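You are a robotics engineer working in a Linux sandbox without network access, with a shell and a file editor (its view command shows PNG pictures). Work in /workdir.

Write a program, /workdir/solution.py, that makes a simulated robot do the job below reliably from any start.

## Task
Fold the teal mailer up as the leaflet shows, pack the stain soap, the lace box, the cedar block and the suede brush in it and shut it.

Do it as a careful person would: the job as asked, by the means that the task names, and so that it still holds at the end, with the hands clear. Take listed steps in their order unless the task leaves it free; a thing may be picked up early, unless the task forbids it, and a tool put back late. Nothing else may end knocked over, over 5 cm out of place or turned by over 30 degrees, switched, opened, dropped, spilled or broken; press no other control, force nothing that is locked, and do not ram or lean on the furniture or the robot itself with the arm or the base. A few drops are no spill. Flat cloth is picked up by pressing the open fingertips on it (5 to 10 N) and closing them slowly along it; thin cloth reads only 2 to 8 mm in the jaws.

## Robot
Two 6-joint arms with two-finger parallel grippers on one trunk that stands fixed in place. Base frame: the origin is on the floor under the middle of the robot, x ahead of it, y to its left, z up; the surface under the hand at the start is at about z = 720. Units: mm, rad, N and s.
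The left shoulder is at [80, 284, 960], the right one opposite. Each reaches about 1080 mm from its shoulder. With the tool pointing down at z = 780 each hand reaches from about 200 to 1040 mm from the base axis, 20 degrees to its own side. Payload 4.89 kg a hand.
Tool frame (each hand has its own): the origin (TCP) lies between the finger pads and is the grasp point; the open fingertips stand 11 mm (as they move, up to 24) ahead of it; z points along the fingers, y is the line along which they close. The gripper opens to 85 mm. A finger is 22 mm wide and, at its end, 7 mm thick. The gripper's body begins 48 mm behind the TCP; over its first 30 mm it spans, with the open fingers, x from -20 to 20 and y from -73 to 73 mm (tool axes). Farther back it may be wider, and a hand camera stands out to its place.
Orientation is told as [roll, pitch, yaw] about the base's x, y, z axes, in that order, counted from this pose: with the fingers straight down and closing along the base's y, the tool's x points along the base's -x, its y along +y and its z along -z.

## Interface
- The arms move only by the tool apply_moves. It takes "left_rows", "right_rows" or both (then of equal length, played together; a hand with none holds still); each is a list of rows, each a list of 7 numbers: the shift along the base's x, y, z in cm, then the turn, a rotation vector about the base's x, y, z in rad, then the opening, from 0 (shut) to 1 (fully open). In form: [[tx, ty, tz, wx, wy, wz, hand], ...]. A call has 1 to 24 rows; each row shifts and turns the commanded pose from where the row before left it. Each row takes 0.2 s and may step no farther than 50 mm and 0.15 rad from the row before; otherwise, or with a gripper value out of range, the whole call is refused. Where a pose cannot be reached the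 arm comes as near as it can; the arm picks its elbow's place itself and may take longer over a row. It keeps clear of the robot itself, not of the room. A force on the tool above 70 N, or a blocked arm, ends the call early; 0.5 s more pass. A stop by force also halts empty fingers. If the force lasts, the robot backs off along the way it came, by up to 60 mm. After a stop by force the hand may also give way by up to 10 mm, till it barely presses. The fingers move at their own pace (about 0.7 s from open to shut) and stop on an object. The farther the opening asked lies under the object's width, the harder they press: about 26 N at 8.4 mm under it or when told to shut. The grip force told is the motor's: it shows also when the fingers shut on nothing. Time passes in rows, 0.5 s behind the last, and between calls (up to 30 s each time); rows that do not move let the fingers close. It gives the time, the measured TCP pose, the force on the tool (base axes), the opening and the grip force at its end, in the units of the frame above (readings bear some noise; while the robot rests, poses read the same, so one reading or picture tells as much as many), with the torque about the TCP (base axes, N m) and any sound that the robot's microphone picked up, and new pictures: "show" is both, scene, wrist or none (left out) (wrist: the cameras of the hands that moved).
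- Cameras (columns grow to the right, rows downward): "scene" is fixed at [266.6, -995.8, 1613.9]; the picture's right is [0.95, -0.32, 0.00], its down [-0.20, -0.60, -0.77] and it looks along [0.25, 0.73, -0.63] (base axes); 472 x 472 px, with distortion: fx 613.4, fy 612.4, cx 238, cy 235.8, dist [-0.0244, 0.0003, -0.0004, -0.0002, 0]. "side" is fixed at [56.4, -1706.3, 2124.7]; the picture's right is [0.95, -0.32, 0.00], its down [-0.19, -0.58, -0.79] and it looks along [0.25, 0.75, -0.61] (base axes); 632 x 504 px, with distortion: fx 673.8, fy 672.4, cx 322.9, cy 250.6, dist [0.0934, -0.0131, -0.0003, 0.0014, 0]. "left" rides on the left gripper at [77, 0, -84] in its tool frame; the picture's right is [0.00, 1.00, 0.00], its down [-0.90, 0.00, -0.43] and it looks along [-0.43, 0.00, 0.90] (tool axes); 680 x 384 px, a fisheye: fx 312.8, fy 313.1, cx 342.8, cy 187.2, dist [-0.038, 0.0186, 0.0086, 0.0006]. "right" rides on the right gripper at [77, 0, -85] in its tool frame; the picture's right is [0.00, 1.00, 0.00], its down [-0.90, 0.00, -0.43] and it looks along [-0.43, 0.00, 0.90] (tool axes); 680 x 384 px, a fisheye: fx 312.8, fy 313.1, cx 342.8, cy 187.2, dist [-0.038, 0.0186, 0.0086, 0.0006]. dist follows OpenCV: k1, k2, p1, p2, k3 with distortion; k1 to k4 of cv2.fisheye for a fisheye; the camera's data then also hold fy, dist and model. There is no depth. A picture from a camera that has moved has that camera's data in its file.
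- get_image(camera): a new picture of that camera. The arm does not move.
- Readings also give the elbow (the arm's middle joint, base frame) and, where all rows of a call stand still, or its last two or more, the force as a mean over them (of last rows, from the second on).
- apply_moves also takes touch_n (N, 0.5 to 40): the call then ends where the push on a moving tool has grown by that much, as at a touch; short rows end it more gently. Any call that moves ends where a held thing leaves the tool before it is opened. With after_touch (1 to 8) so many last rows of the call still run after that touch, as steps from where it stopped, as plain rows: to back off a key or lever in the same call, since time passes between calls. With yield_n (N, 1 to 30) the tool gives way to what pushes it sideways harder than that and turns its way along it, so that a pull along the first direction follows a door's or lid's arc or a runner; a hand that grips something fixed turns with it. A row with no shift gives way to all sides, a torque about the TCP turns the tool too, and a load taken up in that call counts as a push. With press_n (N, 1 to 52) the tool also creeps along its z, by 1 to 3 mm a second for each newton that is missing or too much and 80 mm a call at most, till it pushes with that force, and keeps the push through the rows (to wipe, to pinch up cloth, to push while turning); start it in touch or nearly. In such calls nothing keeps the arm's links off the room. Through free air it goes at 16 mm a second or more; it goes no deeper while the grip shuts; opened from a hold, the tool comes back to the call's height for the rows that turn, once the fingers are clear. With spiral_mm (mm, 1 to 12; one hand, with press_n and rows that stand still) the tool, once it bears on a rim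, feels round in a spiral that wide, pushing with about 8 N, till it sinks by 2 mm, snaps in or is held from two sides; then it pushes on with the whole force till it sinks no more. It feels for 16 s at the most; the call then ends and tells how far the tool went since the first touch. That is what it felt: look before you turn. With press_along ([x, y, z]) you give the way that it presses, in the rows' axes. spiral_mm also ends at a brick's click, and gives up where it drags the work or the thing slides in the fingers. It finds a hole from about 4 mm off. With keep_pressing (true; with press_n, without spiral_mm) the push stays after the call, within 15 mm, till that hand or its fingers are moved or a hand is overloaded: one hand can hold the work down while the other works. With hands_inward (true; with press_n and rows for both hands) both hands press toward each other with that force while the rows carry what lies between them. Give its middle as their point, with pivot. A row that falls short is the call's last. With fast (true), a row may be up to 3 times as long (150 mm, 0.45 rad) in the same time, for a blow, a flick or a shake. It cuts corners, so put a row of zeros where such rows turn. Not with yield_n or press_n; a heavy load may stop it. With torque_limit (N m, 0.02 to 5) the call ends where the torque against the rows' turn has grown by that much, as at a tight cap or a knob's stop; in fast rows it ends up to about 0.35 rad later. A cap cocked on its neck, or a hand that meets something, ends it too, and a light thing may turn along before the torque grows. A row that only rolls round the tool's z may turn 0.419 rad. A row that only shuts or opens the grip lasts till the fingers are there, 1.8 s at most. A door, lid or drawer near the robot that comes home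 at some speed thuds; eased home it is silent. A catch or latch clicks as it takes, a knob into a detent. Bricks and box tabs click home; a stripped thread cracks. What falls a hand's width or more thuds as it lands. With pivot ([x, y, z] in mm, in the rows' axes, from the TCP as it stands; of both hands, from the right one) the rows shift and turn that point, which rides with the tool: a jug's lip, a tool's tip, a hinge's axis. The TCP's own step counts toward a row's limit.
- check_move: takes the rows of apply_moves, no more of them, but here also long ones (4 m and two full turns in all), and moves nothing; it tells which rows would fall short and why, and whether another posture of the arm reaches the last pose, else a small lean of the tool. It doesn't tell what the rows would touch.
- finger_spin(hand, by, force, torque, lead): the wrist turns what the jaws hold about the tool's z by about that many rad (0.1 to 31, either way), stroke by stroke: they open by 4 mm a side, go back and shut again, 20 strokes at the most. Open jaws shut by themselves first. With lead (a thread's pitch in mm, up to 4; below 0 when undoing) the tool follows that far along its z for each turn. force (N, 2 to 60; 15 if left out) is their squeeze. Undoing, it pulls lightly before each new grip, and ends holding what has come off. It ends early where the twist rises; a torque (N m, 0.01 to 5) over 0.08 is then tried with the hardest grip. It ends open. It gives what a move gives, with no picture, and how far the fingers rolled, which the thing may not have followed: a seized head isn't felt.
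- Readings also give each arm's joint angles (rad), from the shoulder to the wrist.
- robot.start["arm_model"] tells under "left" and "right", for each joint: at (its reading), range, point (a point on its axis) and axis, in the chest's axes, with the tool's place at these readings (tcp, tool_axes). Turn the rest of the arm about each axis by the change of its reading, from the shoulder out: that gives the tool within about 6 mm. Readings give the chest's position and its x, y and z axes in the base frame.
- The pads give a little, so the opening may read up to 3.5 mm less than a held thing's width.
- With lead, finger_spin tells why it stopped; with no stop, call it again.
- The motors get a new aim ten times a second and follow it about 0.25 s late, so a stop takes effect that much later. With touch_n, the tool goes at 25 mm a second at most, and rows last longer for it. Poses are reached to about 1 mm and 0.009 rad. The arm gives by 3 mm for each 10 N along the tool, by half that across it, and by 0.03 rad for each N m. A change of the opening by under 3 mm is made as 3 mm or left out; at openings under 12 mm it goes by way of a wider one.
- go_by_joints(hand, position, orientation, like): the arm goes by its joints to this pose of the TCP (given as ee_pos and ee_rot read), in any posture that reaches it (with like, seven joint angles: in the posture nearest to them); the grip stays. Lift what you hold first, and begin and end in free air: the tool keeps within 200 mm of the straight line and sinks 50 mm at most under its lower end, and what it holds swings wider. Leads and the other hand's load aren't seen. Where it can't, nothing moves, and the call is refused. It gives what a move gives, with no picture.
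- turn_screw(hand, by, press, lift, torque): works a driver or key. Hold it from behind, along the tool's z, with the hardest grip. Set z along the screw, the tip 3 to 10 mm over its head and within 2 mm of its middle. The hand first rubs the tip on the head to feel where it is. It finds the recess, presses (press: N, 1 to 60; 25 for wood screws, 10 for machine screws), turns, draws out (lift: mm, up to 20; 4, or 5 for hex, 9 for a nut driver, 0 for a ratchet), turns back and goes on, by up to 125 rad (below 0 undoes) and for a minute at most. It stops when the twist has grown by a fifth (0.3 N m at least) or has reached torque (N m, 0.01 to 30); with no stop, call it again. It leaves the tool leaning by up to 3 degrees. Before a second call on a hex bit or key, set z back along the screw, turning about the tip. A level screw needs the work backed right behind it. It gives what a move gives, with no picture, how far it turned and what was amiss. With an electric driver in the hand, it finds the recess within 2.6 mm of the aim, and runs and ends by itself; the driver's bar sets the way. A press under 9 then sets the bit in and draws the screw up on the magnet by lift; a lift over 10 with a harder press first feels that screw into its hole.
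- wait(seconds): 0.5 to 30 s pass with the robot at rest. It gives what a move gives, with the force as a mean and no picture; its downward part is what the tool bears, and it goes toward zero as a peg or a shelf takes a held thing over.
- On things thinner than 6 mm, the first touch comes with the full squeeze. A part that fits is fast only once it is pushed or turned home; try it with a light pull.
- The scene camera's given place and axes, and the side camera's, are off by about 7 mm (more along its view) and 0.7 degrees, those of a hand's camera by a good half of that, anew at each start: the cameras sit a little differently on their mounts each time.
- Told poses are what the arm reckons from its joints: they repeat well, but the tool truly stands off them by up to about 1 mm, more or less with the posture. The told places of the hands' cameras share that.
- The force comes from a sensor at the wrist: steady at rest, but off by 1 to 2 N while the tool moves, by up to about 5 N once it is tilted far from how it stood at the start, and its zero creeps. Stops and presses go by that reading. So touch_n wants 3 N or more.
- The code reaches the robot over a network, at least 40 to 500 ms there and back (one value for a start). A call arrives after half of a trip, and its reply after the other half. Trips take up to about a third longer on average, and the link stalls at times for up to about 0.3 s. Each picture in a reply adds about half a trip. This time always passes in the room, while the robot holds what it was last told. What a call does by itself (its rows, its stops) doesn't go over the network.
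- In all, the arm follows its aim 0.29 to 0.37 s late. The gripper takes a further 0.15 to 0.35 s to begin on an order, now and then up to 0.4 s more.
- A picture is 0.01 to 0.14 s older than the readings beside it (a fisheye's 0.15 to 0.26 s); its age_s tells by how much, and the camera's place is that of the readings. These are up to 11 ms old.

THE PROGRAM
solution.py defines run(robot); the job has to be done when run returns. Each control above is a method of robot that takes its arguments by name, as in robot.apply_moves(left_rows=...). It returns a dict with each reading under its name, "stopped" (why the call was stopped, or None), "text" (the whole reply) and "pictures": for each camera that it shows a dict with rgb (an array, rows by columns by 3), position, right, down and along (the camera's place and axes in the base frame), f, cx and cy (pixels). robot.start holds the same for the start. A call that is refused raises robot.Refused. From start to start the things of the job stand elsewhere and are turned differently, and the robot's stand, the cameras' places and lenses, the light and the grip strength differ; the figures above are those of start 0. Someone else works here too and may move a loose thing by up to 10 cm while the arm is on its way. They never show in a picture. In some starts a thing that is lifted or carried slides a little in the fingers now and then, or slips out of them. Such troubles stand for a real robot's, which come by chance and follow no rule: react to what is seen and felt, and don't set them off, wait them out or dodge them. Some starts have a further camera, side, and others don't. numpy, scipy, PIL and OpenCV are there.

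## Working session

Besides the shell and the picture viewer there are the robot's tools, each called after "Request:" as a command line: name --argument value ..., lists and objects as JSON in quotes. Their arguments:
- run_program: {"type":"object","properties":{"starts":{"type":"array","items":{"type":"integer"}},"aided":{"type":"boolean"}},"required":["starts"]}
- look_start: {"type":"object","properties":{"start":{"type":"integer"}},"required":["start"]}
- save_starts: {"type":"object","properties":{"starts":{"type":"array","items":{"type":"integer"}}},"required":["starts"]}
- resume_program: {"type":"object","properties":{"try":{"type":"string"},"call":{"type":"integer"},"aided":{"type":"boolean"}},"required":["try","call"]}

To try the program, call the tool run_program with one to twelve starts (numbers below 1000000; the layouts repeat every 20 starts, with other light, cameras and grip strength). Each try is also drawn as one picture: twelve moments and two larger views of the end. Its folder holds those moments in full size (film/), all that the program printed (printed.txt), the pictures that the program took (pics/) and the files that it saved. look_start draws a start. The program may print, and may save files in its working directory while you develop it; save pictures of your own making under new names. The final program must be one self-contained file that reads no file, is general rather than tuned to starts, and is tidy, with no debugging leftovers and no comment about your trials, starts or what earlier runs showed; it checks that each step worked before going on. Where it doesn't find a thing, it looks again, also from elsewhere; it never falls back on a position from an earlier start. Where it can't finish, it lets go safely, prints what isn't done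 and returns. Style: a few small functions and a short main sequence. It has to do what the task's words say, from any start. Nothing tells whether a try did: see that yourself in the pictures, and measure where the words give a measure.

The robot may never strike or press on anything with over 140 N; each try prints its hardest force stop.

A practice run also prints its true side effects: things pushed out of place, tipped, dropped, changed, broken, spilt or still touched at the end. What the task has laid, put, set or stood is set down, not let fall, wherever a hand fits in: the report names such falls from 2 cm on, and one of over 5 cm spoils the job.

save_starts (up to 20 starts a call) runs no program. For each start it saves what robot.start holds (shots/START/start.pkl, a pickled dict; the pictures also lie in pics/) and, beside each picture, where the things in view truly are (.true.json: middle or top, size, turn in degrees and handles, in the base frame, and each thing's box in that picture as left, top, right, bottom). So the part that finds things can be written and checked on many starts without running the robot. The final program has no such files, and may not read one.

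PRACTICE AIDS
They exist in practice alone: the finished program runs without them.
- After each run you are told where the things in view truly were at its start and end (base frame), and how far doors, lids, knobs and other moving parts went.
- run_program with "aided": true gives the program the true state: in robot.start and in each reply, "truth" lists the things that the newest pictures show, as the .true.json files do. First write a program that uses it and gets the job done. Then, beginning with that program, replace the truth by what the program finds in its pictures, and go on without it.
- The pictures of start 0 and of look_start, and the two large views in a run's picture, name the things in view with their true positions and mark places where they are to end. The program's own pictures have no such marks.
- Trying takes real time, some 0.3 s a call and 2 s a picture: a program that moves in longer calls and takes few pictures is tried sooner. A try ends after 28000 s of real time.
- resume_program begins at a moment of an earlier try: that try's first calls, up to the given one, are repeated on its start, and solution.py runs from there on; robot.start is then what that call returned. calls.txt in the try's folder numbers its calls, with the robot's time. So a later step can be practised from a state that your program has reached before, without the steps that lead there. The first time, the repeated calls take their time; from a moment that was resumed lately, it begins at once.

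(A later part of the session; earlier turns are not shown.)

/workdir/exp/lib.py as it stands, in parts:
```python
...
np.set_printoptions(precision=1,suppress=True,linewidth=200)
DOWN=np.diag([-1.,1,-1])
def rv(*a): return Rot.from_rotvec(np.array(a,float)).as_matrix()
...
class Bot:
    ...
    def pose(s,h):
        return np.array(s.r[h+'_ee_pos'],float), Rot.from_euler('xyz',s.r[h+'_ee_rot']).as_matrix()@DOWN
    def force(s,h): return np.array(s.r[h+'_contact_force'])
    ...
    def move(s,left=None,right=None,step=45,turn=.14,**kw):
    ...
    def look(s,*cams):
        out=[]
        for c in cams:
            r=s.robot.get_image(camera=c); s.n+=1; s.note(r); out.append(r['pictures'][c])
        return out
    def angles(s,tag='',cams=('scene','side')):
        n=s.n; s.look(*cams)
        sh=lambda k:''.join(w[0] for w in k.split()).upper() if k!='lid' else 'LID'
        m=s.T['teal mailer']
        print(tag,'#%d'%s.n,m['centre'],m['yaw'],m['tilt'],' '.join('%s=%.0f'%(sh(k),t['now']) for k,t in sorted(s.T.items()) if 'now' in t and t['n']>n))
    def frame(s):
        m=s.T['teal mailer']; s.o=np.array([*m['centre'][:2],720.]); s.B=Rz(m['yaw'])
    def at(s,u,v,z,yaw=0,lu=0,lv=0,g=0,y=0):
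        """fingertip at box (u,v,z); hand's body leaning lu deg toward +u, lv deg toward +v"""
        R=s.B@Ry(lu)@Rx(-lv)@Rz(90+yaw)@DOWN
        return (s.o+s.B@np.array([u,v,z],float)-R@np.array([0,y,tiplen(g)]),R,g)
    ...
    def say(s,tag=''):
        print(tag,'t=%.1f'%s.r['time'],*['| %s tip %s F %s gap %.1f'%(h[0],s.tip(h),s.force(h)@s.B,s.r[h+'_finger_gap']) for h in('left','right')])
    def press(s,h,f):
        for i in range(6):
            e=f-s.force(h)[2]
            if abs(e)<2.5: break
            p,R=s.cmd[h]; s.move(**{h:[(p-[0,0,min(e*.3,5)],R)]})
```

View /workdir/out/m.png

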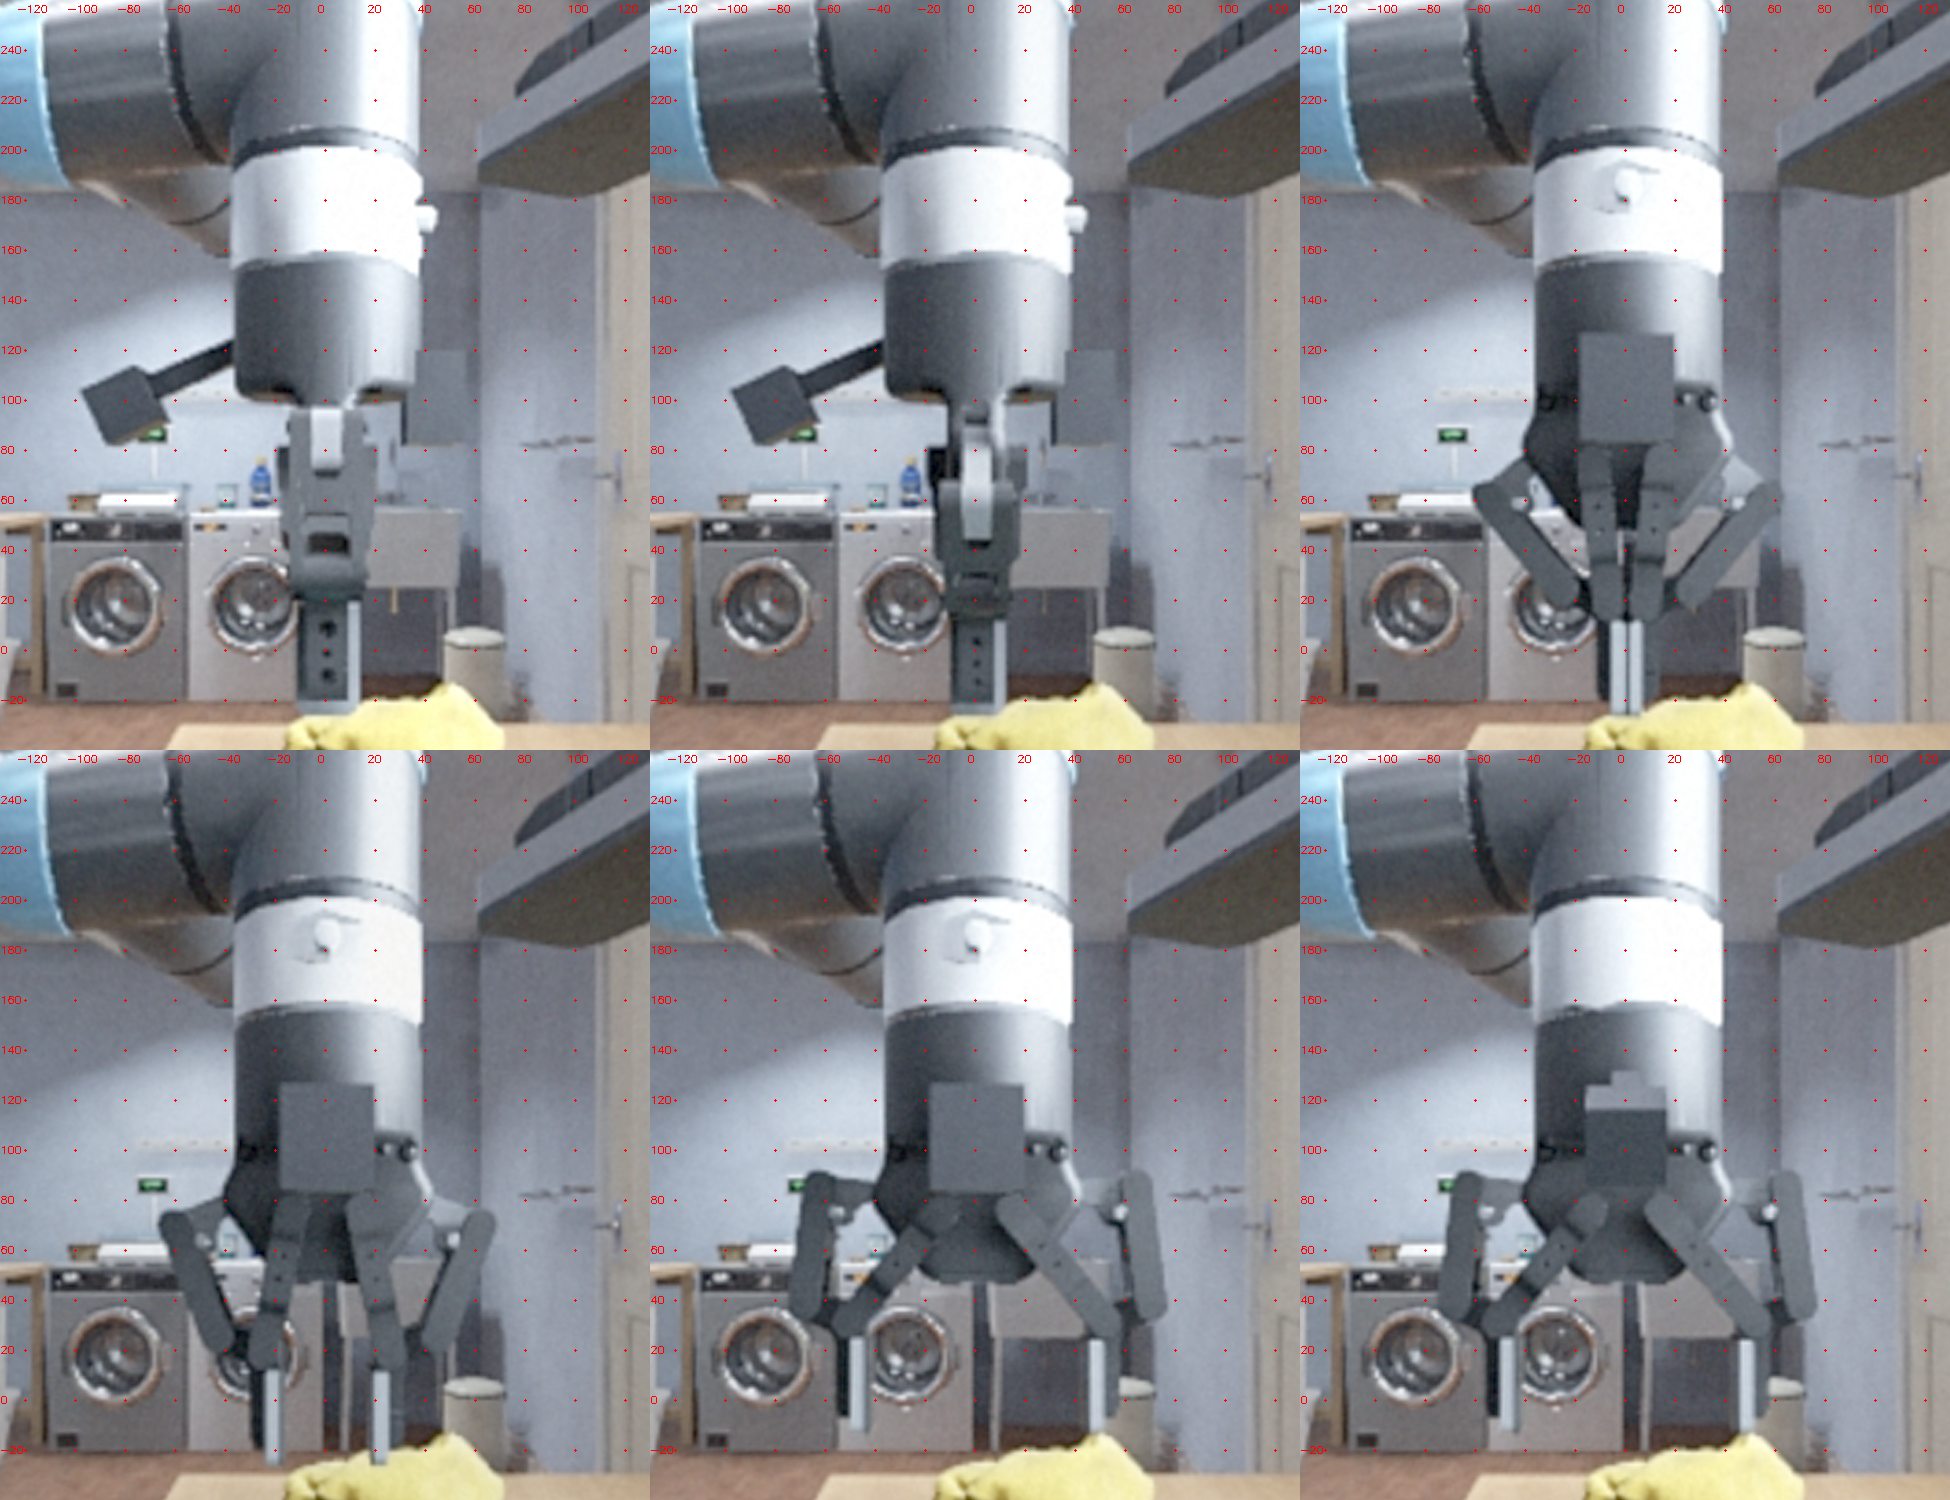

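```bash
cd /workdir; cat > exp/e3.py <<'E'
def run(robot):
    b=Bot(robot); b.frame(); at=b.at
    g=.6
    A=lambda v,z,lv=-7,g=g:at(25,v,z,yaw=90,lv=lv,g=g,y=42.5*g)
    b.move(left=[at(0,20,150,lv=40,g=1)],right=[A(-135,100)])
    b.move(left=[at(0,20,14,lv=40,g=1)],right=[A(-130,10)])
    b.move(right=[A(-130,-5)],touch_n=4)
    z=10+(b.pose('right')[0][2]-A(-130,10)[0][2]); print('z',z)
    r=b.move(left=[at(0,20,-5,lv=40,g=1)],touch_n=4); b.say('touch')
    b.press('left',25)
    b.move(right=[A(-130,z+.3),A(-120,z+.3)])
    for v in np.arange(-118,-105,2.):
        b.move(right=[A(v,z+.3)])
        if (b.force('right')@b.B)[1]<-5: break
    b.say('edge %.0f'%v)
    rad=-61.5-v
    for a in (5,10,15,20,30,40,50):
        q=np.radians(a)
        b.move(right=[A(-61.5-rad*np.cos(q),z+.3+min(56,rad+1)*np.sin(q))],step=5); b.say('arc %d'%a)
        if a in (10,30,50): b.angles('',('right',))
    def P(a,r=45,g=0):
        q=np.radians(a); return A(-61.5-r*np.cos(q)-1.5*np.sin(q)-(7 if g==0 else 0),1.5+r*np.sin(q)-1.5*np.cos(q),g=g,lv=-20)
    b.move(right=[P(60,g=g)]); b.angles('held',('right',))
    b.move(right=[P(x,g=g) for x in (50,40,30)]); b.angles('free',('right',))
    b.move(right=[A(-140,15)]); b.move(right=[A(-140,15,g=0)]*5); 
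    b.move(right=[P(x) for x in (20,30,40)])
    b.move(left=[at(0,50,30,lv=50,g=1),at(0,50,16,lv=50,g=1)]); b.move(left=[at(0,50,-5,lv=50,g=1)],touch_n=4); b.press('left',15)
    for a in (60,75,90,105,120,135,150,165):
        b.move(right=[P(x) for x in range(50,a+1,5)]); b.say('fold %d'%a); b.angles('held',('right',))
        b.move(right=[P(x) for x in range(a,20,-10)]); b.angles('free',('right',))
        if a in(90,135):
            robot.wait(seconds=20); b.angles('later',('right',))
            b.move(right=[P(x) for x in range(30,a+1,5)]); robot.wait(seconds=20); b.r=robot.wait(seconds=1); b.say('after hold'); 
            b.move(right=[P(x) for x in range(a,20,-10)]); b.angles('free2',('right',))
E
./mk e3
```

```text
(no output)
```

Request:
run_program --starts '[7]' --aided true

```text
start 7: the program ran to its end; ended at 200 s after 81 calls; force stops 0; side effects: parcel is still touched; picture: runs/008_start7/film.png
truly, at the start (base frame, mm): teal mailer middle [464.0, 8.0, 721.0], turned -87.0 degrees; stain soap middle [722.0, 366.0, 738.0], turned 76.0 degrees; teal mailer inside top [468.0, 9.0, 723.0], turned -87.0 degrees; lace box middle [649.0, 380.0, 737.0], turned 70.0 degrees; cedar block middle [580.0, 409.0, 737.0], turned 76.0 degrees; suede brush middle [507.0, 423.0, 737.0], turned 70.0 degrees; teal mailer back wall middle [555.0, 13.0, 721.0], turned to -0.0 degrees (shut 90.0, open 0.0); teal mailer lid middle [643.0, 18.0, 721.0], turned to -0.0 degrees (shut 90.0, open 0.0); teal mailer right back ear middle [560.0, -109.0, 721.0], turned to 0.0 degrees (shut 90.0, open 0.0); teal mailer right lid wing middle [651.0, -90.0, 721.0], turned to 0.0 degrees (shut 90.0, open 0.0); goods board middle [614.0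, 395.0, 724.0], turned 73.0 degrees; teal mailer left back ear middle [546.0, 135.0, 721.0], turned to 0.0 degrees (shut 90.0, open 0.0); teal mailer right outer wall middle [471.0, -119.0, 721.0], turned to 0.0 degrees (shut 90.0, open 0.0); teal mailer left lid wing middle [638.0, 127.0, 721.0], turned to 0.0 degrees (shut 90.0, open 0.0); teal mailer tuck flap middle [728.0, 23.0, 721.0], turned to -0.0 degrees (shut 90.0, open 0.0); teal mailer left outer wall middle [457.0, 136.0, 721.0], turned to 0.0 degrees (shut 90.0, open 0.0)
truly, at the end (base frame, mm): teal mailer middle [467.0, 8.0, 722.0], turned -87.0 degrees; stain soap middle [722.0, 366.0, 738.0], turned 76.0 degrees; teal mailer inside top [471.0, 8.0, 723.0], turned -87.0 degrees; lace box middle [649.0, 380.0, 737.0], turned 70.0 degrees; cedar block middle [580.0, 409.0, 737.0], turned 76.0 degrees; suede brush middle [507.0, 423.0, 737.0], turned 70.0 degrees; teal mailer back wall middle [558.0, 13.0, 721.0], turned to 0.0 degrees (shut 90.0, open 0.0); teal mailer front wall middle [377.0, 3.0, 722.0], turned to 0.0 degrees (shut 90.0, open 0.0); teal mailer right front ear middle [385.0, -119.0, 722.0], turned to -0.0 degrees (shut 90.0, open 0.0); teal mailer lid middle [647.0, 18.0, 721.0], turned to -0.0 degrees (shut 90.0, open 0.0); teal mailer right back ear middle [564.0, -109.0, 721.0], turned to 0.0 degrees (shut 90.0, open 0.0); teal mailer left back ear middle [549.0, 135.0, 722.0], turned to 0.0 degrees (shut 90.0, open 0.0); teal mailer right outer wall middle [475.0, -119.0, 722.0], turned to 0.0 degrees (shut 90.0, open 0.0); teal mailer left outer wall middle [460.0, 135.0, 722.0], turned to 0.0 degrees (shut 90.0, open 0.0); teal mailer left front ear middle [371.0, 125.0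, 722.0], turned to -0.0 degrees (shut 90.0, open 0.0); teal mailer right lid wing middle [654.0, -90.0, 722.0], turned to 0.0 degrees (shut 90.0, open 0.0)
truly, parts that move: teal mailer back wall turns from 90 (shut) to 0 (open) degrees: -0 at the start, -0 to -0 on the way, 0 at the end; teal mailer lid turns from 90 (shut) to 0 (open) degrees: -0 at the start, -0 to -0 on the way, -0 at the end; teal mailer right back ear turns from 90 (shut) to 0 (open) degrees: 0 at the start, 0 to 0 on the way, 0 at the end; teal mailer right lid wing turns from 90 (shut) to 0 (open) degrees: 0 at the start, 0 to 0 on the way, 0 at the end; teal mailer left back ear turns from 90 (shut) to 0 (open) degrees: 0 at the start, 0 to 0 on the way, 0 at the end; teal mailer right outer wall turns from 90 (shut) to 0 (open) degrees: 0 at the start, 0 to 0 on the way, 0 at the end; teal mailer left lid wing turns from 90 (shut) to 0 (open) degrees: 0 at the start, 0 to 0 on the way, 0 at the end; teal mailer tuck flap turns from 90 (shut) to 0 (open) degrees: -0 at the start, -0 to -0 on the way, -0 at the end
tip [ 25.  -70.3  46.4] F [-0.1 -0.8 -0.8] gap 0.0
held #45 [467.0, 8.0, 722.0] -87.0 0 BW=0 FW=0 LBE=0 LFE=0 LOW=0 LID=-0 RBE=0 RFE=0 RLW=0 ROW=0
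free #47 [467.0, 8.0, 722.0] -87.0 0 BW=0 FW=0 LBE=0 LFE=0 LOW=0 LID=-0 RBE=0 RFE=0 RLW=0 ROW=0
later #48 [467.0, 8.0, 722.0] -87.0 0 BW=0 FW=0 LBE=0 LFE=0 LOW=0 LID=-0 RBE=0 RFE=0 RLW=0 ROW=0
after hold t=103.7 | l tip [-0.1 50.2 10.6] F [ 1.2 -1.8 14.5] gap 85.6 | r tip [ 25.  -70.7  46.3] F [-0.3 -1.2 -0.8] gap 0.0
free2 #51 [467.0, 8.0, 722.0] -87.0 0 BW=0 FW=0 LBE=0 LFE=-0 LOW=0 LID=-0 RBE=0 RFE=-0 RLW=0 ROW=0
fold 105 t=109.6 | l tip [ 0.  50.5 10.6] F [ 1.3 -2.1 14.8] gap 85.6 | r tip [ 25.3 -59.4  45.4] F [ 0.1 -0.6 -0.7] gap 0.0
held #53 [467.0, 8.0, 722.0] -87.0 0 BW=0 FW=0 LBE=0 LFE=-0 LOW=0 LID=-0 RBE=0 RFE=-0 RLW=0 ROW=0
free #55 [467.0, 8.0, 722.0] -87.0 0 BW=0 FW=0 LBE=0 LFE=-0 LOW=0 LID=-0 RBE=0 RFE=-0 RLW=0 ROW=0
fold 120 t=116.7 | l tip [ 0.  50.5 10.6] F [ 1.3 -1.5 14.7] gap 85.6 | r tip [ 25.  -48.3  41. ] F [ 0.3 -0.4 -1.2] gap 0.0
held #57 [467.0, 8.0, 722.0] -87.0 0 BW=0 FW=0 LBE=0 LFE=-0 LOW=0 LID=-0 RBE=0 RFE=-0 ROW=0 RWT=-0
free #59 [467.0, 8.0, 722.0] -87.0 0 BW=0 FW=0 LBE=0 LFE=-0 LOW=0 LID=-0 RBE=0 RFE=-0 RLW=0 ROW=0
fold 135 t=124.6 | l tip [ 0.  50.5 10.6] F [ 1.3 -1.7 14.5] gap 85.6 | r tip [ 24.6 -38.6  34.5] F [-0.2 -1.  -1.1] gap 0.0
held #61 [467.0, 8.0, 722.0] -87.0 0 BW=0 FW=0 LBE=0 LFE=-0 LOW=0 LID=-0 RBE=0 RFE=-0 ROW=0 RWT=-0
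free #63 [467.0, 8.0, 722.0] -87.0 0 BW=0 FW=0 LBE=0 LFE=-0 LOW=0 LID=-0 RBE=0 RFE=-0 RLW=0 ROW=0
later #64 [467.0, 8.0, 722.0] -87.0 0 BW=0 FW=0 LBE=0 LFE=-0 LOW=0 LID=-0 RBE=0 RFE=-0 RLW=0 ROW=0
after hold t=177.1 | l tip [ 0.2 50.7 10.6] F [ 1.  -1.2 14.5] gap 85.6 | r tip [ 24.7 -39.4  34. ] F [-0.  -0.8 -0.8] gap 0.0
free2 #67 [467.0, 8.0, 722.0] -87.0 0 BW=0 FW=0 LBE=0 LFE=-0 LOW=0 LID=-0 RBE=0 RFE=-0 RLW=0 ROW=0
fold 150 t=185.8 | l tip [ 0.2 50.7 10.6] F [ 1.3 -1.2 14.7] gap 85.6 | r tip [ 24.4 -31.7  24.5] F [ 0.4 -0.1 -1.3] gap 0.0
held #69 [467.0, 8.0, 722.0] -87.0 0 BW=0 FW=0 LBE=0 LFE=-0 LOW=0 LID=-0 RBE=0 RFE=-0 ROW=0 RWT=-0
free #71 [467.0, 8.0, 722.0] -87.0 0 BW=0 FW=0 LBE=0 LFE=-0 LOW=0 LID=-0 RBE=0 RFE=-0 RLW=0 ROW=0
fold 165 t=195.5 | l tip [ 0.2 50.7 10.6] F [ 1.3 -1.  14.7] gap 85.6 | r tip [ 23.8 -27.   14.5] F [ 0.3 -0.6 -0.9] gap 0.0
held #73 [467.0, 8.0, 722.0] -87.0 0 BW=0 FW=0 LBE=0 LFE=-0 LOW=0 LID=-0 RBE=0 RFE=-0 ROW=0 RWT=-0
free #75 [467.0, 8.0, 722.0] -87.0 0 BW=0 FW=0 LBE=0 LFE=-0 LOW=0 LID=-0 RBE=0 RFE=-0 RLW=0 ROW=0
```

```bash
cd /workdir; cat $(ls -d runs/* | tail -1)/printed.txt | sed -E 's/ (L|R)[A-Z]+=-?0//g'
```

```text
z 0.6443902496857845
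touch t=8.2 | l tip [ 0.5 20.1  9.7] F [ 1.5 -0.3  0. ] gap 85.2 | r tip [  24.4 -105.2    3.9] F [-0.6 -0.2  0.4] gap 51.2
edge -106 t=19.2 | l tip [ 0.5 20.4  9.1] F [-0.9 -5.  22.1] gap 85.6 | r tip [ 24.5 -82.8   6.5] F [ 0.2 -4.4  5. ] gap 52.4
arc 5 t=20.3 | l tip [ 0.5 20.4  9.1] F [-0.6 -5.5 22.8] gap 85.6 | r tip [ 24.8 -81.2   8. ] F [ 0.2 -0.2 -0.7] gap 51.2
arc 10 t=21.4 | l tip [ 0.5 20.4  9.1] F [-1.1 -5.1 22.6] gap 85.6 | r tip [ 24.6 -80.3  12.5] F [ 0.2 -0.3 -0.7] gap 51.2
 #17 [464.0, 8.0, 721.0] -87.0 0 BW=0 FW=-0
arc 15 t=22.8 | l tip [ 0.5 20.4  9.1] F [-1.3 -5.1 22.5] gap 85.6 | r tip [ 24.5 -79.7  15.6] F [ 0.1 -0.1  0.1] gap 51.2
arc 20 t=23.8 | l tip [ 0.5 20.4  9.1] F [-1.1 -4.9 22.4] gap 85.6 | r tip [ 24.7 -78.1  19.9] F [ 0.3  0.1 -0.5] gap 51.2
arc 30 t=25.1 | l tip [ 0.5 20.4  9.1] F [-0.9 -5.  22.4] gap 85.6 | r tip [ 24.4 -74.8  26.9] F [ 0.1 -0.5 -0.2] gap 51.2
 #21 [464.0, 8.0, 721.0] -87.0 0 BW=0 FW=-0
arc 40 t=26.7 | l tip [ 0.5 20.4  9.1] F [-0.7 -5.2 22.3] gap 85.6 | r tip [ 24.6 -70.9  33.8] F [ 0.1 -0.4 -0.4] gap 51.2
arc 50 t=28.1 | l tip [ 0.5 20.5  9.1] F [-0.7 -5.1 22.5] gap 85.6 | r tip [ 24.6 -65.6  39.4] F [ 0.3 -0.3 -0.9] gap 51.2
 #24 [464.0, 8.0, 721.0] -87.0 0 BW=0 FW=-0
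held #26 [464.0, 8.0, 721.0] -87.0 0 BW=0 FW=-0
free #28 [464.0, 8.0, 721.0] -87.0 0 BW=0 FW=-0
fold 60 t=44.3 | l tip [-0.3 49.7 10.6] F [ 0.3 -3.4 15.1] gap 85.6 | r tip [ 24.6 -92.7  39.8] F [ 0.3 -0.9 -1.1] gap 0.0
held #37 [467.0, 8.0, 722.0] -87.0 0 BW=0 FW=0
free #39 [467.0, 8.0, 722.0] -87.0 0 BW=0 FW=0
fold 75 t=48.6 | l tip [-0.3 49.8 10.6] F [ 0.2 -3.  14.5] gap 85.6 | r tip [ 25.3 -82.9  44.7] F [ 0.3 -0.5 -0.8] gap 0.0
held #41 [467.0, 8.0, 722.0] -87.0 0 BW=0 FW=0
free #43 [467.0, 8.0, 722.0] -87.0 0 BW=0 FW=0
fold 90 t=54.0 | l tip [-0.3 49.9 10.6] F [ 0.9 -3.1 14.8] gap 85.6 | r tip [ 25.  -70.3  46.4] F [-0.1 -0.8 -0.8] gap 0.0
held #45 [467.0, 8.0, 722.0] -87.0 0 BW=0 FW=0
free #47 [467.0, 8.0, 722.0] -87.0 0 BW=0 FW=0
later #48 [467.0, 8.0, 722.0] -87.0 0 BW=0 FW=0
after hold t=103.7 | l tip [-0.1 50.2 10.6] F [ 1.2 -1.8 14.5] gap 85.6 | r tip [ 25.  -70.7  46.3] F [-0.3 -1.2 -0.8] gap 0.0
free2 #51 [467.0, 8.0, 722.0] -87.0 0 BW=0 FW=0
fold 105 t=109.6 | l tip [ 0.  50.5 10.6] F [ 1.3 -2.1 14.8] gap 85.6 | r tip [ 25.3 -59.4  45.4] F [ 0.1 -0.6 -0.7] gap 0.0
held #53 [467.0, 8.0, 722.0] -87.0 0 BW=0 FW=0
free #55 [467.0, 8.0, 722.0] -87.0 0 BW=0 FW=0
fold 120 t=116.7 | l tip [ 0.  50.5 10.6] F [ 1.3 -1.5 14.7] gap 85.6 | r tip [ 25.  -48.3  41. ] F [ 0.3 -0.4 -1.2] gap 0.0
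held #57 [467.0, 8.0, 722.0] -87.0 0 BW=0 FW=0
free #59 [467.0, 8.0, 722.0] -87.0 0 BW=0 FW=0
fold 135 t=124.6 | l tip [ 0.  50.5 10.6] F [ 1.3 -1.7 14.5] gap 85.6 | r tip [ 24.6 -38.6  34.5] F [-0.2 -1.  -1.1] gap 0.0
held #61 [467.0, 8.0, 722.0] -87.0 0 BW=0 FW=0
free #63 [467.0, 8.0, 722.0] -87.0 0 BW=0 FW=0
later #64 [467.0, 8.0, 722.0] -87.0 0 BW=0 FW=0
after hold t=177.1 | l tip [ 0.2 50.7 10.6] F [ 1.  -1.2 14.5] gap 85.6 | r tip [ 24.7 -39.4  34. ] F [-0.  -0.8 -0.8] gap 0.0
free2 #67 [467.0, 8.0, 722.0] -87.0 0 BW=0 FW=0
fold 150 t=185.8 | l tip [ 0.2 50.7 10.6] F [ 1.3 -1.2 14.7] gap 85.6 | r tip [ 24.4 -31.7  24.5] F [ 0.4 -0.1 -1.3] gap 0.0
held #69 [467.0, 8.0, 722.0] -87.0 0 BW=0 FW=0
free #71 [467.0, 8.0, 722.0] -87.0 0 BW=0 FW=0
fold 165 t=195.5 | l tip [ 0.2 50.7 10.6] F [ 1.3 -1.  14.7] gap 85.6 | r tip [ 23.8 -27.   14.5] F [ 0.3 -0.6 -0.9] gap 0.0
held #73 [467.0, 8.0, 722.0] -87.0 0 BW=0 FW=0
free #75 [467.0, 8.0, 722.0] -87.0 0 BW=0 FW=0
```

```bash
cd /workdir; cat > exp/e5.py <<'E'
def run(robot):
    b=Bot(robot); b.frame(); at=b.at
    b.move(left=[at(0,20,150,lv=40,g=1)],right=[at(25,-140,100,lv=-10)])
    b.move(left=[at(0,20,14,lv=40,g=1)],right=[at(25,-140,40,lu=0)])
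    r=b.move(left=[at(0,20,-5,lv=40,g=1)],touch_n=4)
    for name,yaw,g,y,lv,dz in (('g.6 t7',90,.6,25.5,-7,.3),('g.6 t7 low',90,.6,25.5,-7,-.7),('g1 t5',90,1,42.5,-5,.3),('g1 t5 low',90,1,42.5,-5,-.7),('g1 t20 low',90,1,42.5,-20,-.7),('back0',90,0,-7,0,.3)):
        b.look('right'); b.frame()
        A=lambda v,z:at(25,v,z,yaw=yaw,lv=lv,g=g,y=y)
        b.move(right=[A(-128,30)]*4)
        b.move(right=[A(-128,8)])
        b.move(right=[A(-128,-5)],touch_n=4)
        z=8+(b.pose('right')[0][2]-A(-128,8)[0][2]); print(name,'z %.2f'%z,b.r['right_ee_rot'])
        b.press('left',30)
        b.move(right=[A(-123,z+dz)])
        for v in np.arange(-122,-110,1.):
            b.move(right=[A(v,z+dz)])
            F=b.force('right')@b.B; e=(b.pose('right')[0]-A(v,z)[0])@b.B
            print('   v %.0f err %s F %s gap %.1f'%(v,e,F,b.r['right_finger_gap']))
            if F[1]<-9 or F[2]>6: break
        b.move(right=[A(-128,z+2)])
E
./mk e5
```

```text
(no output)
```

Request:
run_program --starts '[7]' --aided true

```text
start 7: the program ran to its end; ended at 134 s after 117 calls; force stops 0; side effects: parcel is still touched; picture: runs/009_start7/film.png
truly, at the start (base frame, mm): teal mailer middle [464.0, 8.0, 721.0], turned -87.0 degrees; stain soap middle [722.0, 366.0, 738.0], turned 76.0 degrees; teal mailer inside top [468.0, 9.0, 723.0], turned -87.0 degrees; lace box middle [649.0, 380.0, 737.0], turned 70.0 degrees; cedar block middle [580.0, 409.0, 737.0], turned 76.0 degrees; suede brush middle [507.0, 423.0, 737.0], turned 70.0 degrees; teal mailer back wall middle [555.0, 13.0, 721.0], turned to -0.0 degrees (shut 90.0, open 0.0); teal mailer lid middle [643.0, 18.0, 721.0], turned to -0.0 degrees (shut 90.0, open 0.0); teal mailer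 right back ear middle [560.0, -109.0, 721.0], turned to 0.0 degrees (shut 90.0, open 0.0); teal mailer right lid wing middle [651.0, -90.0, 721.0], turned to 0.0 degrees (shut 90.0, open 0.0); goods board middle [614.0, 395.0, 724.0], turned 73.0 degrees; teal mailer left back ear middle [546.0, 135.0, 721.0], turned to 0.0 degrees (shut 90.0, open 0.0); teal mailer right outer wall middle [471.0, -119.0, 721.0], turned to 0.0 degrees (shut 90.0, open 0.0); teal mailer left lid wing middle [638.0, 127.0, 721.0], turned to 0.0 degrees (shut 90.0, open 0.0); teal mailer tuck flap middle [728.0, 23.0, 721.0], turned to -0.0 degrees (shut 90.0, open 0.0); teal mailer left outer wall middle [457.0, 136.0, 721.0], turned to 0.0 degrees (shut 90.0, open 0.0)
truly, at the end (base frame, mm): teal mailer middle [472.0, 7.0, 721.0], turned -86.0 degrees; stain soap middle [722.0, 366.0, 738.0], turned 76.0 degrees; teal mailer inside top [476.0, 7.0, 723.0], turned -86.0 degrees; lace box middle [649.0, 380.0, 737.0], turned 70.0 degrees; cedar block middle [580.0, 409.0, 737.0], turned 76.0 degrees; suede brush middle [507.0, 423.0, 737.0], turned 70.0 degrees; teal mailer front wall middle [382.0, 1.0, 722.0], turned to 0.1 degrees (shut 90.0, open 0.0); teal mailer back wall middle [563.0, 13.0, 722.0], turned to 0.0 degrees (shut 90.0, open 0.0); teal mailer right front ear middle [392.0, -121.0, 722.0], turned to 0.0 degrees (shut 90.0, open 0.0); teal mailer right outer wall middle [481.0, -120.0, 722.0], turned to 0.1 degrees (shut 90.0, open 0.0); teal mailer left outer wall middle [464.0, 134.0, 722.0], turned to 0.0 degrees (shut 90.0, open 0.0); teal mailer right back ear middle [570.0, -109.0, 722.0], turned to 0.0 degrees (shut 90.0, open 0.0); teal mailer left back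 ear middle [553.0, 135.0, 722.0], turned to 0.0 degrees (shut 90.0, open 0.0); teal mailer lid middle [651.0, 19.0, 722.0], turned to -0.0 degrees (shut 90.0, open 0.0); teal mailer left front ear middle [375.0, 123.0, 722.0], turned to 0.0 degrees (shut 90.0, open 0.0); teal mailer right wall top middle [483.0, -152.0, 722.0], turned to -0.0 degrees (shut 90.0, open 0.0)
truly, parts that move: teal mailer back wall turns from 90 (shut) to 0 (open) degrees: -0 at the start, -0 to -0 on the way, 0 at the end; teal mailer lid turns from 90 (shut) to 0 (open) degrees: -0 at the start, -0 to -0 on the way, -0 at the end; teal mailer right back ear turns from 90 (shut) to 0 (open) degrees: 0 at the start, 0 to 0 on the way, 0 at the end; teal mailer right lid wing turns from 90 (shut) to 0 (open) degrees: 0 at the start, 0 to 0 on the way, 0 at the end; teal mailer left back ear turns from 90 (shut) to 0 (open) degrees: 0 at the start, 0 to 0 on the way, 0 at the end; teal mailer right outer wall turns from 90 (shut) to 0 (open) degrees: 0 at the start, 0 to 0.1 on the way, 0.1 at the end; teal mailer left lid wing turns from 90 (shut) to 0 (open) degrees: 0 at the start, 0 to 0 on the way, 0 at the end; teal mailer tuck flap turns from 90 (shut) to 0 (open) degrees: -0 at the start, -0 to -0 on the way, -0 at the end
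 0.4  0.1 -0.3] gap 85.2
   v -119 err [ 0.3 -0.3  0.2] F [ 0.5 -0.1 -0.8] gap 85.2
   v -118 err [ 0.2 -0.6  0.3] F [ 0.5 -0.1 -0.6] gap 85.2
   v -117 err [ 0.1 -1.2 -0.2] F [ 0.2 -2.  -1. ] gap 85.2
   v -116 err [ 0.1 -2.2 -0.2] F [-0.2 -5.  -1. ] gap 85.2
   v -115 err [ 0.2 -2.8 -0.3] F [ 0.7 -6.9 -0.7] gap 85.2
   v -114 err [-0.  -3.5 -0.3] F [ 2.6 -7.  -0.3] gap 85.2
   v -113 err [ 0.  -3.5 -0.4] F [ 2.6 -8.6  0.3] gap 85.6
   v -112 err [ 0.2 -4.2 -0.4] F [  1.  -10.2   0.3] gap 85.6
g1 t5 low z 0.24 [-0.086, 0.002, 1.622]
   v -122 err [-0.5 -1.7 -0.2] F [-0.1 -1.7  2.2] gap 85.2
   v -121 err [-0.6 -1.3  0. ] F [ 0.1 -1.8  1.8] gap 85.2
   v -120 err [-0.7 -1.2  0.1] F [-0.1 -1.8  2.1] gap 85.2
   v -119 err [-0.7 -2.   0.1] F [ 0.  -1.6  2.2] gap 85.2
   v -118 err [-0.8 -1.7  0.3] F [ 0.3 -1.8  1.9] gap 85.2
   v -117 err [-0.6 -1.5  0.1] F [ 0.2 -2.2  2.1] gap 85.2
   v -116 err [-0.6 -2.2  0. ] F [-0.1 -4.5  2.4] gap 85.2
   v -115 err [-0.7 -3.1 -0.2] F [-0.1 -7.2  2.9] gap 85.6
   v -114 err [-0.7 -3.8 -0.4] F [ 0.  -9.5  3.5] gap 85.6
g1 t20 low z 1.93 [-0.352, 0.002, 1.637]
   v -122 err [-0.  -1.4 -0.4] F [-0.1 -1.7  1.2] gap 85.2
   v -121 err [ 0.  -1.5 -0.4] F [-0.4 -1.8  1.6] gap 85.2
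   v -120 err [ 0.1 -1.  -0.5] F [ 0.2 -1.4  1.3] gap 85.2
   v -119 err [ 0.2 -1.7 -0.5] F [ 0.  -1.3  1.6] gap 85.2
   v -118 err [ 0.2 -1.6 -0.4] F [-0.1 -1.8  1.5] gap 85.2
   v -117 err [ 0.1 -1.5 -0.4] F [-0.2 -2.8  2. ] gap 85.2
   v -116 err [ 0.1 -2.3 -0.5] F [-0.3 -5.   1.9] gap 85.2
   v -115 err [ 0.2 -3.  -0.7] F [-0.5 -7.7  2.5] gap 85.6
   v -114 err [ 0.4 -3.8 -0.8] F [-0.4 -7.7  2.3] gap 85.6
   v -113 err [ 0.6 -3.6 -0.7] F [ 0.4 -7.5  0.5] gap 85.6
   v -112 err [ 0.5 -4.3 -1. ] F [  1.8 -10.3   3. ] gap 85.6
back0 z 0.00 [-0.001, -0.002, 1.644]
   v -122 err [ 0.  -0.5 -0.1] F [ 0.  -0.8  0.3] gap 0.0
   v -121 err [ 0.2 -0.7  0.4] F [-0.3 -0.8 -0.5] gap 0.0
   v -120 err [-0.  -0.5 -0.1] F [-0.3 -0.2 -0.2] gap 0.0
   v -119 err [-0.3 -0.5  0.3] F [-0.2 -0.2 -0.3] gap 0.0
   v -118 err [-0.2 -0.7  0.3] F [-0.2 -0.4 -0.3] gap 0.0
   v -117 err [-0.5 -0.8  0. ] F [ 0.  -0.9 -0.6] gap 0.0
   v -116 err [-0.5 -1.4  0. ] F [ 0.1 -3.7 -0.1] gap 0.0
   v -115 err [-0.4 -2.3  0.2] F [ 0.1 -4.7  0.1] gap 0.0
   v -114 err [-0.2 -2.8  0.2] F [ 0.4 -6.6  0.4] gap 0.0
   v -113 err [ 0.  -2.2  0.1] F [-0.1 -7.1  0.6] gap 0.0
   v -112 err [ 0.  -3.1  0.1] F [ 2.3 -7.5  1.2] gap 0.0
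   v -111 err [-0.  -3.7  0.1] F [  1.5 -10.    1.4] gap 0.0
```

```bash
cd /workdir; head -c 2500 $(ls -d runs/* | tail -1)/printed.txt
```

```text
g.6 t7 z 0.74 [-0.12, 0.002, 1.621]
   v -122 err [-0.4 -0.4  0.6] F [ 0.2 -0.4 -0.6] gap 51.6
   v -121 err [-0.3  0.   1.1] F [ 0.6 -0.2 -0.6] gap 51.6
   v -120 err [-0.5 -0.3  0.2] F [ 0.8 -0.2 -0.6] gap 51.6
   v -119 err [-0.4 -0.5  0.7] F [ 0.5 -0.5 -0.4] gap 51.6
   v -118 err [-0.1  0.3  1.5] F [-0.8 -1.   2.4] gap 51.6
   v -117 err [-0.1 -0.5  1.3] F [ 1.  -2.3  3.7] gap 52.0
   v -116 err [-0.2 -0.7  2. ] F [ 0.5 -2.8  4.7] gap 52.0
   v -115 err [-0.2 -0.7  2.5] F [ 0.7 -3.1  4.8] gap 52.0
   v -114 err [-0.7 -0.7  2.2] F [ 0.9 -3.9  7. ] gap 52.4
g.6 t7 low z 0.84 [-0.122, 0.002, 1.621]
   v -122 err [-0.2 -1.3  0. ] F [-0.2 -2.   2.1] gap 52.0
   v -121 err [-0.1 -0.9  0.1] F [-0.4 -1.9  2.2] gap 52.0
   v -120 err [-0.2 -0.7 -0.1] F [-0.1 -2.   1.8] gap 52.0
   v -119 err [-0.1 -0.6  0.1] F [-0.2 -2.1  2.5] gap 52.0
   v -118 err [-0.4 -0.1  0. ] F [-0.2 -2.4  1.9] gap 52.0
   v -117 err [-0.4 -0.8  0. ] F [-0.1 -2.2  2.2] gap 52.0
   v -116 err [-0.3 -1.4 -0.2] F [ 0.3 -4.7  2.1] gap 52.4
   v -115 err [-0.4 -2.  -0.4] F [ 0.4 -7.4  2.6] gap 52.8
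   v -114 err [-0.3 -2.7 -0.3] F [ 0.7 -8.2  2.9] gap 52.8
   v -113 err [-0.4 -2.4 -0.4] F [ 0.9 -7.9  2.9] gap 52.8
   v -112 err [-0.4 -2.9 -0.5] F [  0.8 -10.3   2.9] gap 53.2
g1 t5 z 0.34 [-0.086, -0.007, 1.63]
   v -122 err [ 0.5 -0.8  0.6] F [ 0.2 -0.4 -0.3] gap 85.2
   v -121 err [ 0.2 -1.   0.2] F [ 0.3 -0.1 -0.3] gap 85.2
   v -120 err [ 0.4 -1.1 -0.1] F [ 0.4  0.1 -0.3] gap 85.2
   v -119 err [ 0.3 -0.3  0.2] F [ 0.5 -0.1 -0.8] gap 85.2
   v -118 err [ 0.2 -0.6  0.3] F [ 0.5 -0.1 -0.6] gap 85.2
   v -117 err [ 0.1 -1.2 -0.2] F [ 0.2 -2.  -1. ] gap 85.2
   v -116 err [ 0.1 -2.2 -0.2] F [-0.2 -5.  -1. ] gap 85.2
   v -115 err [ 0.2 -2.8 -0.3] F [ 0.7 -6.9 -0.7] gap 85.2
   v -114 err [-0.  -3.5 -0.3] F [ 2.6 -7.  -0.3] gap 85.2
   v -113 err [ 0.  -3.5 -0.4] F [ 2.6 -8.6  0.3] gap 85.6
   v -112 err [ 0.2 -4.2 -0.4] F [  1.  -10.2   0.3] gap 85.6
g1 t5 low z 0.24 [-0.086, 0.002, 1.622]
   v -122 err [-0.5 -1.7 -0.2] F [-0.1 -1.7  2.2] gap 85.2
   v -121 err [-0.6 -1.3  0. ] F [ 0.1 -1.8  1.8] gap 85.2
   v -120 err [-0.7 -1.2  0.1] F [-0.1 -1.8  2.1] gap 85.2
   v -119 err [-0.7 -2.   0.1] F [ 0.  -1.6  2.2] gap 85.2
   v -118 err [-0.8 -1.7  0.3] F [ 0.3 -1.8  1.9] gap 85.2
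   v -117 err [-0.6 -1.5  0.1] F [ 0.2 -2.2  2.1] gap 85.2
   v -116 err [-0.6 -2.2  0. ] F [-0.1 -4.5  2.4] gap 85.2
   v -115 err [-0.7 -3.1 -0.2] F [-0.1 -7.2  2.9] gap 85.6
   v -114 err [-0.7 -3.8 -0.4] F [ 0.  -
```

```bash
cd /workdir; python3 - <<'E'
s=open('exp/lib.py').read()
s=s.replace("DOWN=np.diag","""import builtins
def print(*a):
    with open('log.txt','a') as f: builtins.print(*a,file=f)
DOWN=np.diag""",1)
s=s.replace("""if 'now' in t and t['n']>n))""","""if 'now' in t and t['n']>n and abs(t['now'])>.5))""")
open('exp/lib.py','w').write(s)
s=open('exp/e3.py').read()
s=s.replace("z+.3","z-.8").replace("<-5:","<-7:")
open('exp/e3.py','w').write(s)
E
cat > lg <<'E'
#!/bin/bash
D=$(ls -d /workdir/runs/* | tail -1); echo $D; cat $(find $D -name log.txt); tail -5 $D/printed.txt
E
chmod +x lg; ./mk e3
```

```text
(no output)
```

Request:
run_program --starts '[7]' --aided true

```text
start 7: the program ran to its end; ended at 197 s after 78 calls; force stops 0; side effects: parcel is still touched; picture: runs/010_start7/film.png
truly, at the start (base frame, mm): teal mailer middle [464.0, 8.0, 721.0], turned -87.0 degrees; stain soap middle [722.0, 366.0, 738.0], turned 76.0 degrees; teal mailer inside top [468.0, 9.0, 723.0], turned -87.0 degrees; lace box middle [649.0, 380.0, 737.0], turned 70.0 degrees; cedar block middle [580.0, 409.0, 737.0], turned 76.0 degrees; suede brush middle [507.0, 423.0, 737.0], turned 70.0 degrees; teal mailer back wall middle [555.0, 13.0, 721.0], turned to -0.0 degrees (shut 90.0, open 0.0); teal mailer lid middle [643.0, 18.0, 721.0], turned to -0.0 degrees (shut 90.0, open 0.0); teal mailer right back ear middle [560.0, -109.0, 721.0], turned to 0.0 degrees (shut 90.0, open 0.0); teal mailer right lid wing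 middle [651.0, -90.0, 721.0], turned to 0.0 degrees (shut 90.0, open 0.0); goods board middle [614.0, 395.0, 724.0], turned 73.0 degrees; teal mailer left back ear middle [546.0, 135.0, 721.0], turned to 0.0 degrees (shut 90.0, open 0.0); teal mailer right outer wall middle [471.0, -119.0, 721.0], turned to 0.0 degrees (shut 90.0, open 0.0); teal mailer left lid wing middle [638.0, 127.0, 721.0], turned to 0.0 degrees (shut 90.0, open 0.0); teal mailer tuck flap middle [728.0, 23.0, 721.0], turned to -0.0 degrees (shut 90.0, open 0.0); teal mailer left outer wall middle [457.0, 136.0, 721.0], turned to 0.0 degrees (shut 90.0, open 0.0)
truly, at the end (base frame, mm): teal mailer middle [469.0, 8.0, 722.0], turned -86.0 degrees; stain soap middle [722.0, 366.0, 738.0], turned 76.0 degrees; teal mailer inside top [473.0, 8.0, 723.0], turned -86.0 degrees; lace box middle [649.0, 380.0, 737.0], turned 70.0 degrees; cedar block middle [580.0, 409.0, 737.0], turned 76.0 degrees; suede brush middle [507.0, 423.0, 737.0], turned 70.0 degrees; teal mailer back wall middle [559.0, 14.0, 721.0], turned to 0.0 degrees (shut 90.0, open 0.0); teal mailer front wall middle [379.0, 2.0, 722.0], turned to 0.0 degrees (shut 90.0, open 0.0); teal mailer right front ear middle [388.0, -120.0, 722.0], turned to -0.0 degrees (shut 90.0, open 0.0); teal mailer lid middle [648.0, 20.0, 721.0], turned to -0.0 degrees (shut 90.0, open 0.0); teal mailer right back ear middle [566.0, -108.0, 722.0], turned to 0.0 degrees (shut 90.0, open 0.0); teal mailer left back ear middle [550.0, 136.0, 722.0], turned to 0.0 degrees (shut 90.0, open 0.0); teal mailer right outer wall middle [477.0, -119.0, 722.0], turned to 0.0 degrees (shut 90.0, open 0.0); teal mailer left outer wall middle [461.0, 135.0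, 722.0], turned to 0.0 degrees (shut 90.0, open 0.0); teal mailer left front ear middle [372.0, 124.0, 722.0], turned to -0.0 degrees (shut 90.0, open 0.0); teal mailer right lid wing middle [656.0, -89.0, 722.0], turned to 0.0 degrees (shut 90.0, open 0.0)
truly, parts that move: teal mailer back wall turns from 90 (shut) to 0 (open) degrees: -0 at the start, -0 to -0 on the way, 0 at the end; teal mailer lid turns from 90 (shut) to 0 (open) degrees: -0 at the start, -0 to -0 on the way, -0 at the end; teal mailer right back ear turns from 90 (shut) to 0 (open) degrees: 0 at the start, 0 to 0 on the way, 0 at the end; teal mailer right lid wing turns from 90 (shut) to 0 (open) degrees: 0 at the start, 0 to 0 on the way, 0 at the end; teal mailer left back ear turns from 90 (shut) to 0 (open) degrees: 0 at the start, 0 to 0 on the way, 0 at the end; teal mailer right outer wall turns from 90 (shut) to 0 (open) degrees: 0 at the start, 0 to 0 on the way, 0 at the end; teal mailer left lid wing turns from 90 (shut) to 0 (open) degrees: 0 at the start, 0 to 0 on the way, 0 at the end; teal mailer tuck flap turns from 90 (shut) to 0 (open) degrees: -0 at the start, -0 to -0 on the way, -0 at the end
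```

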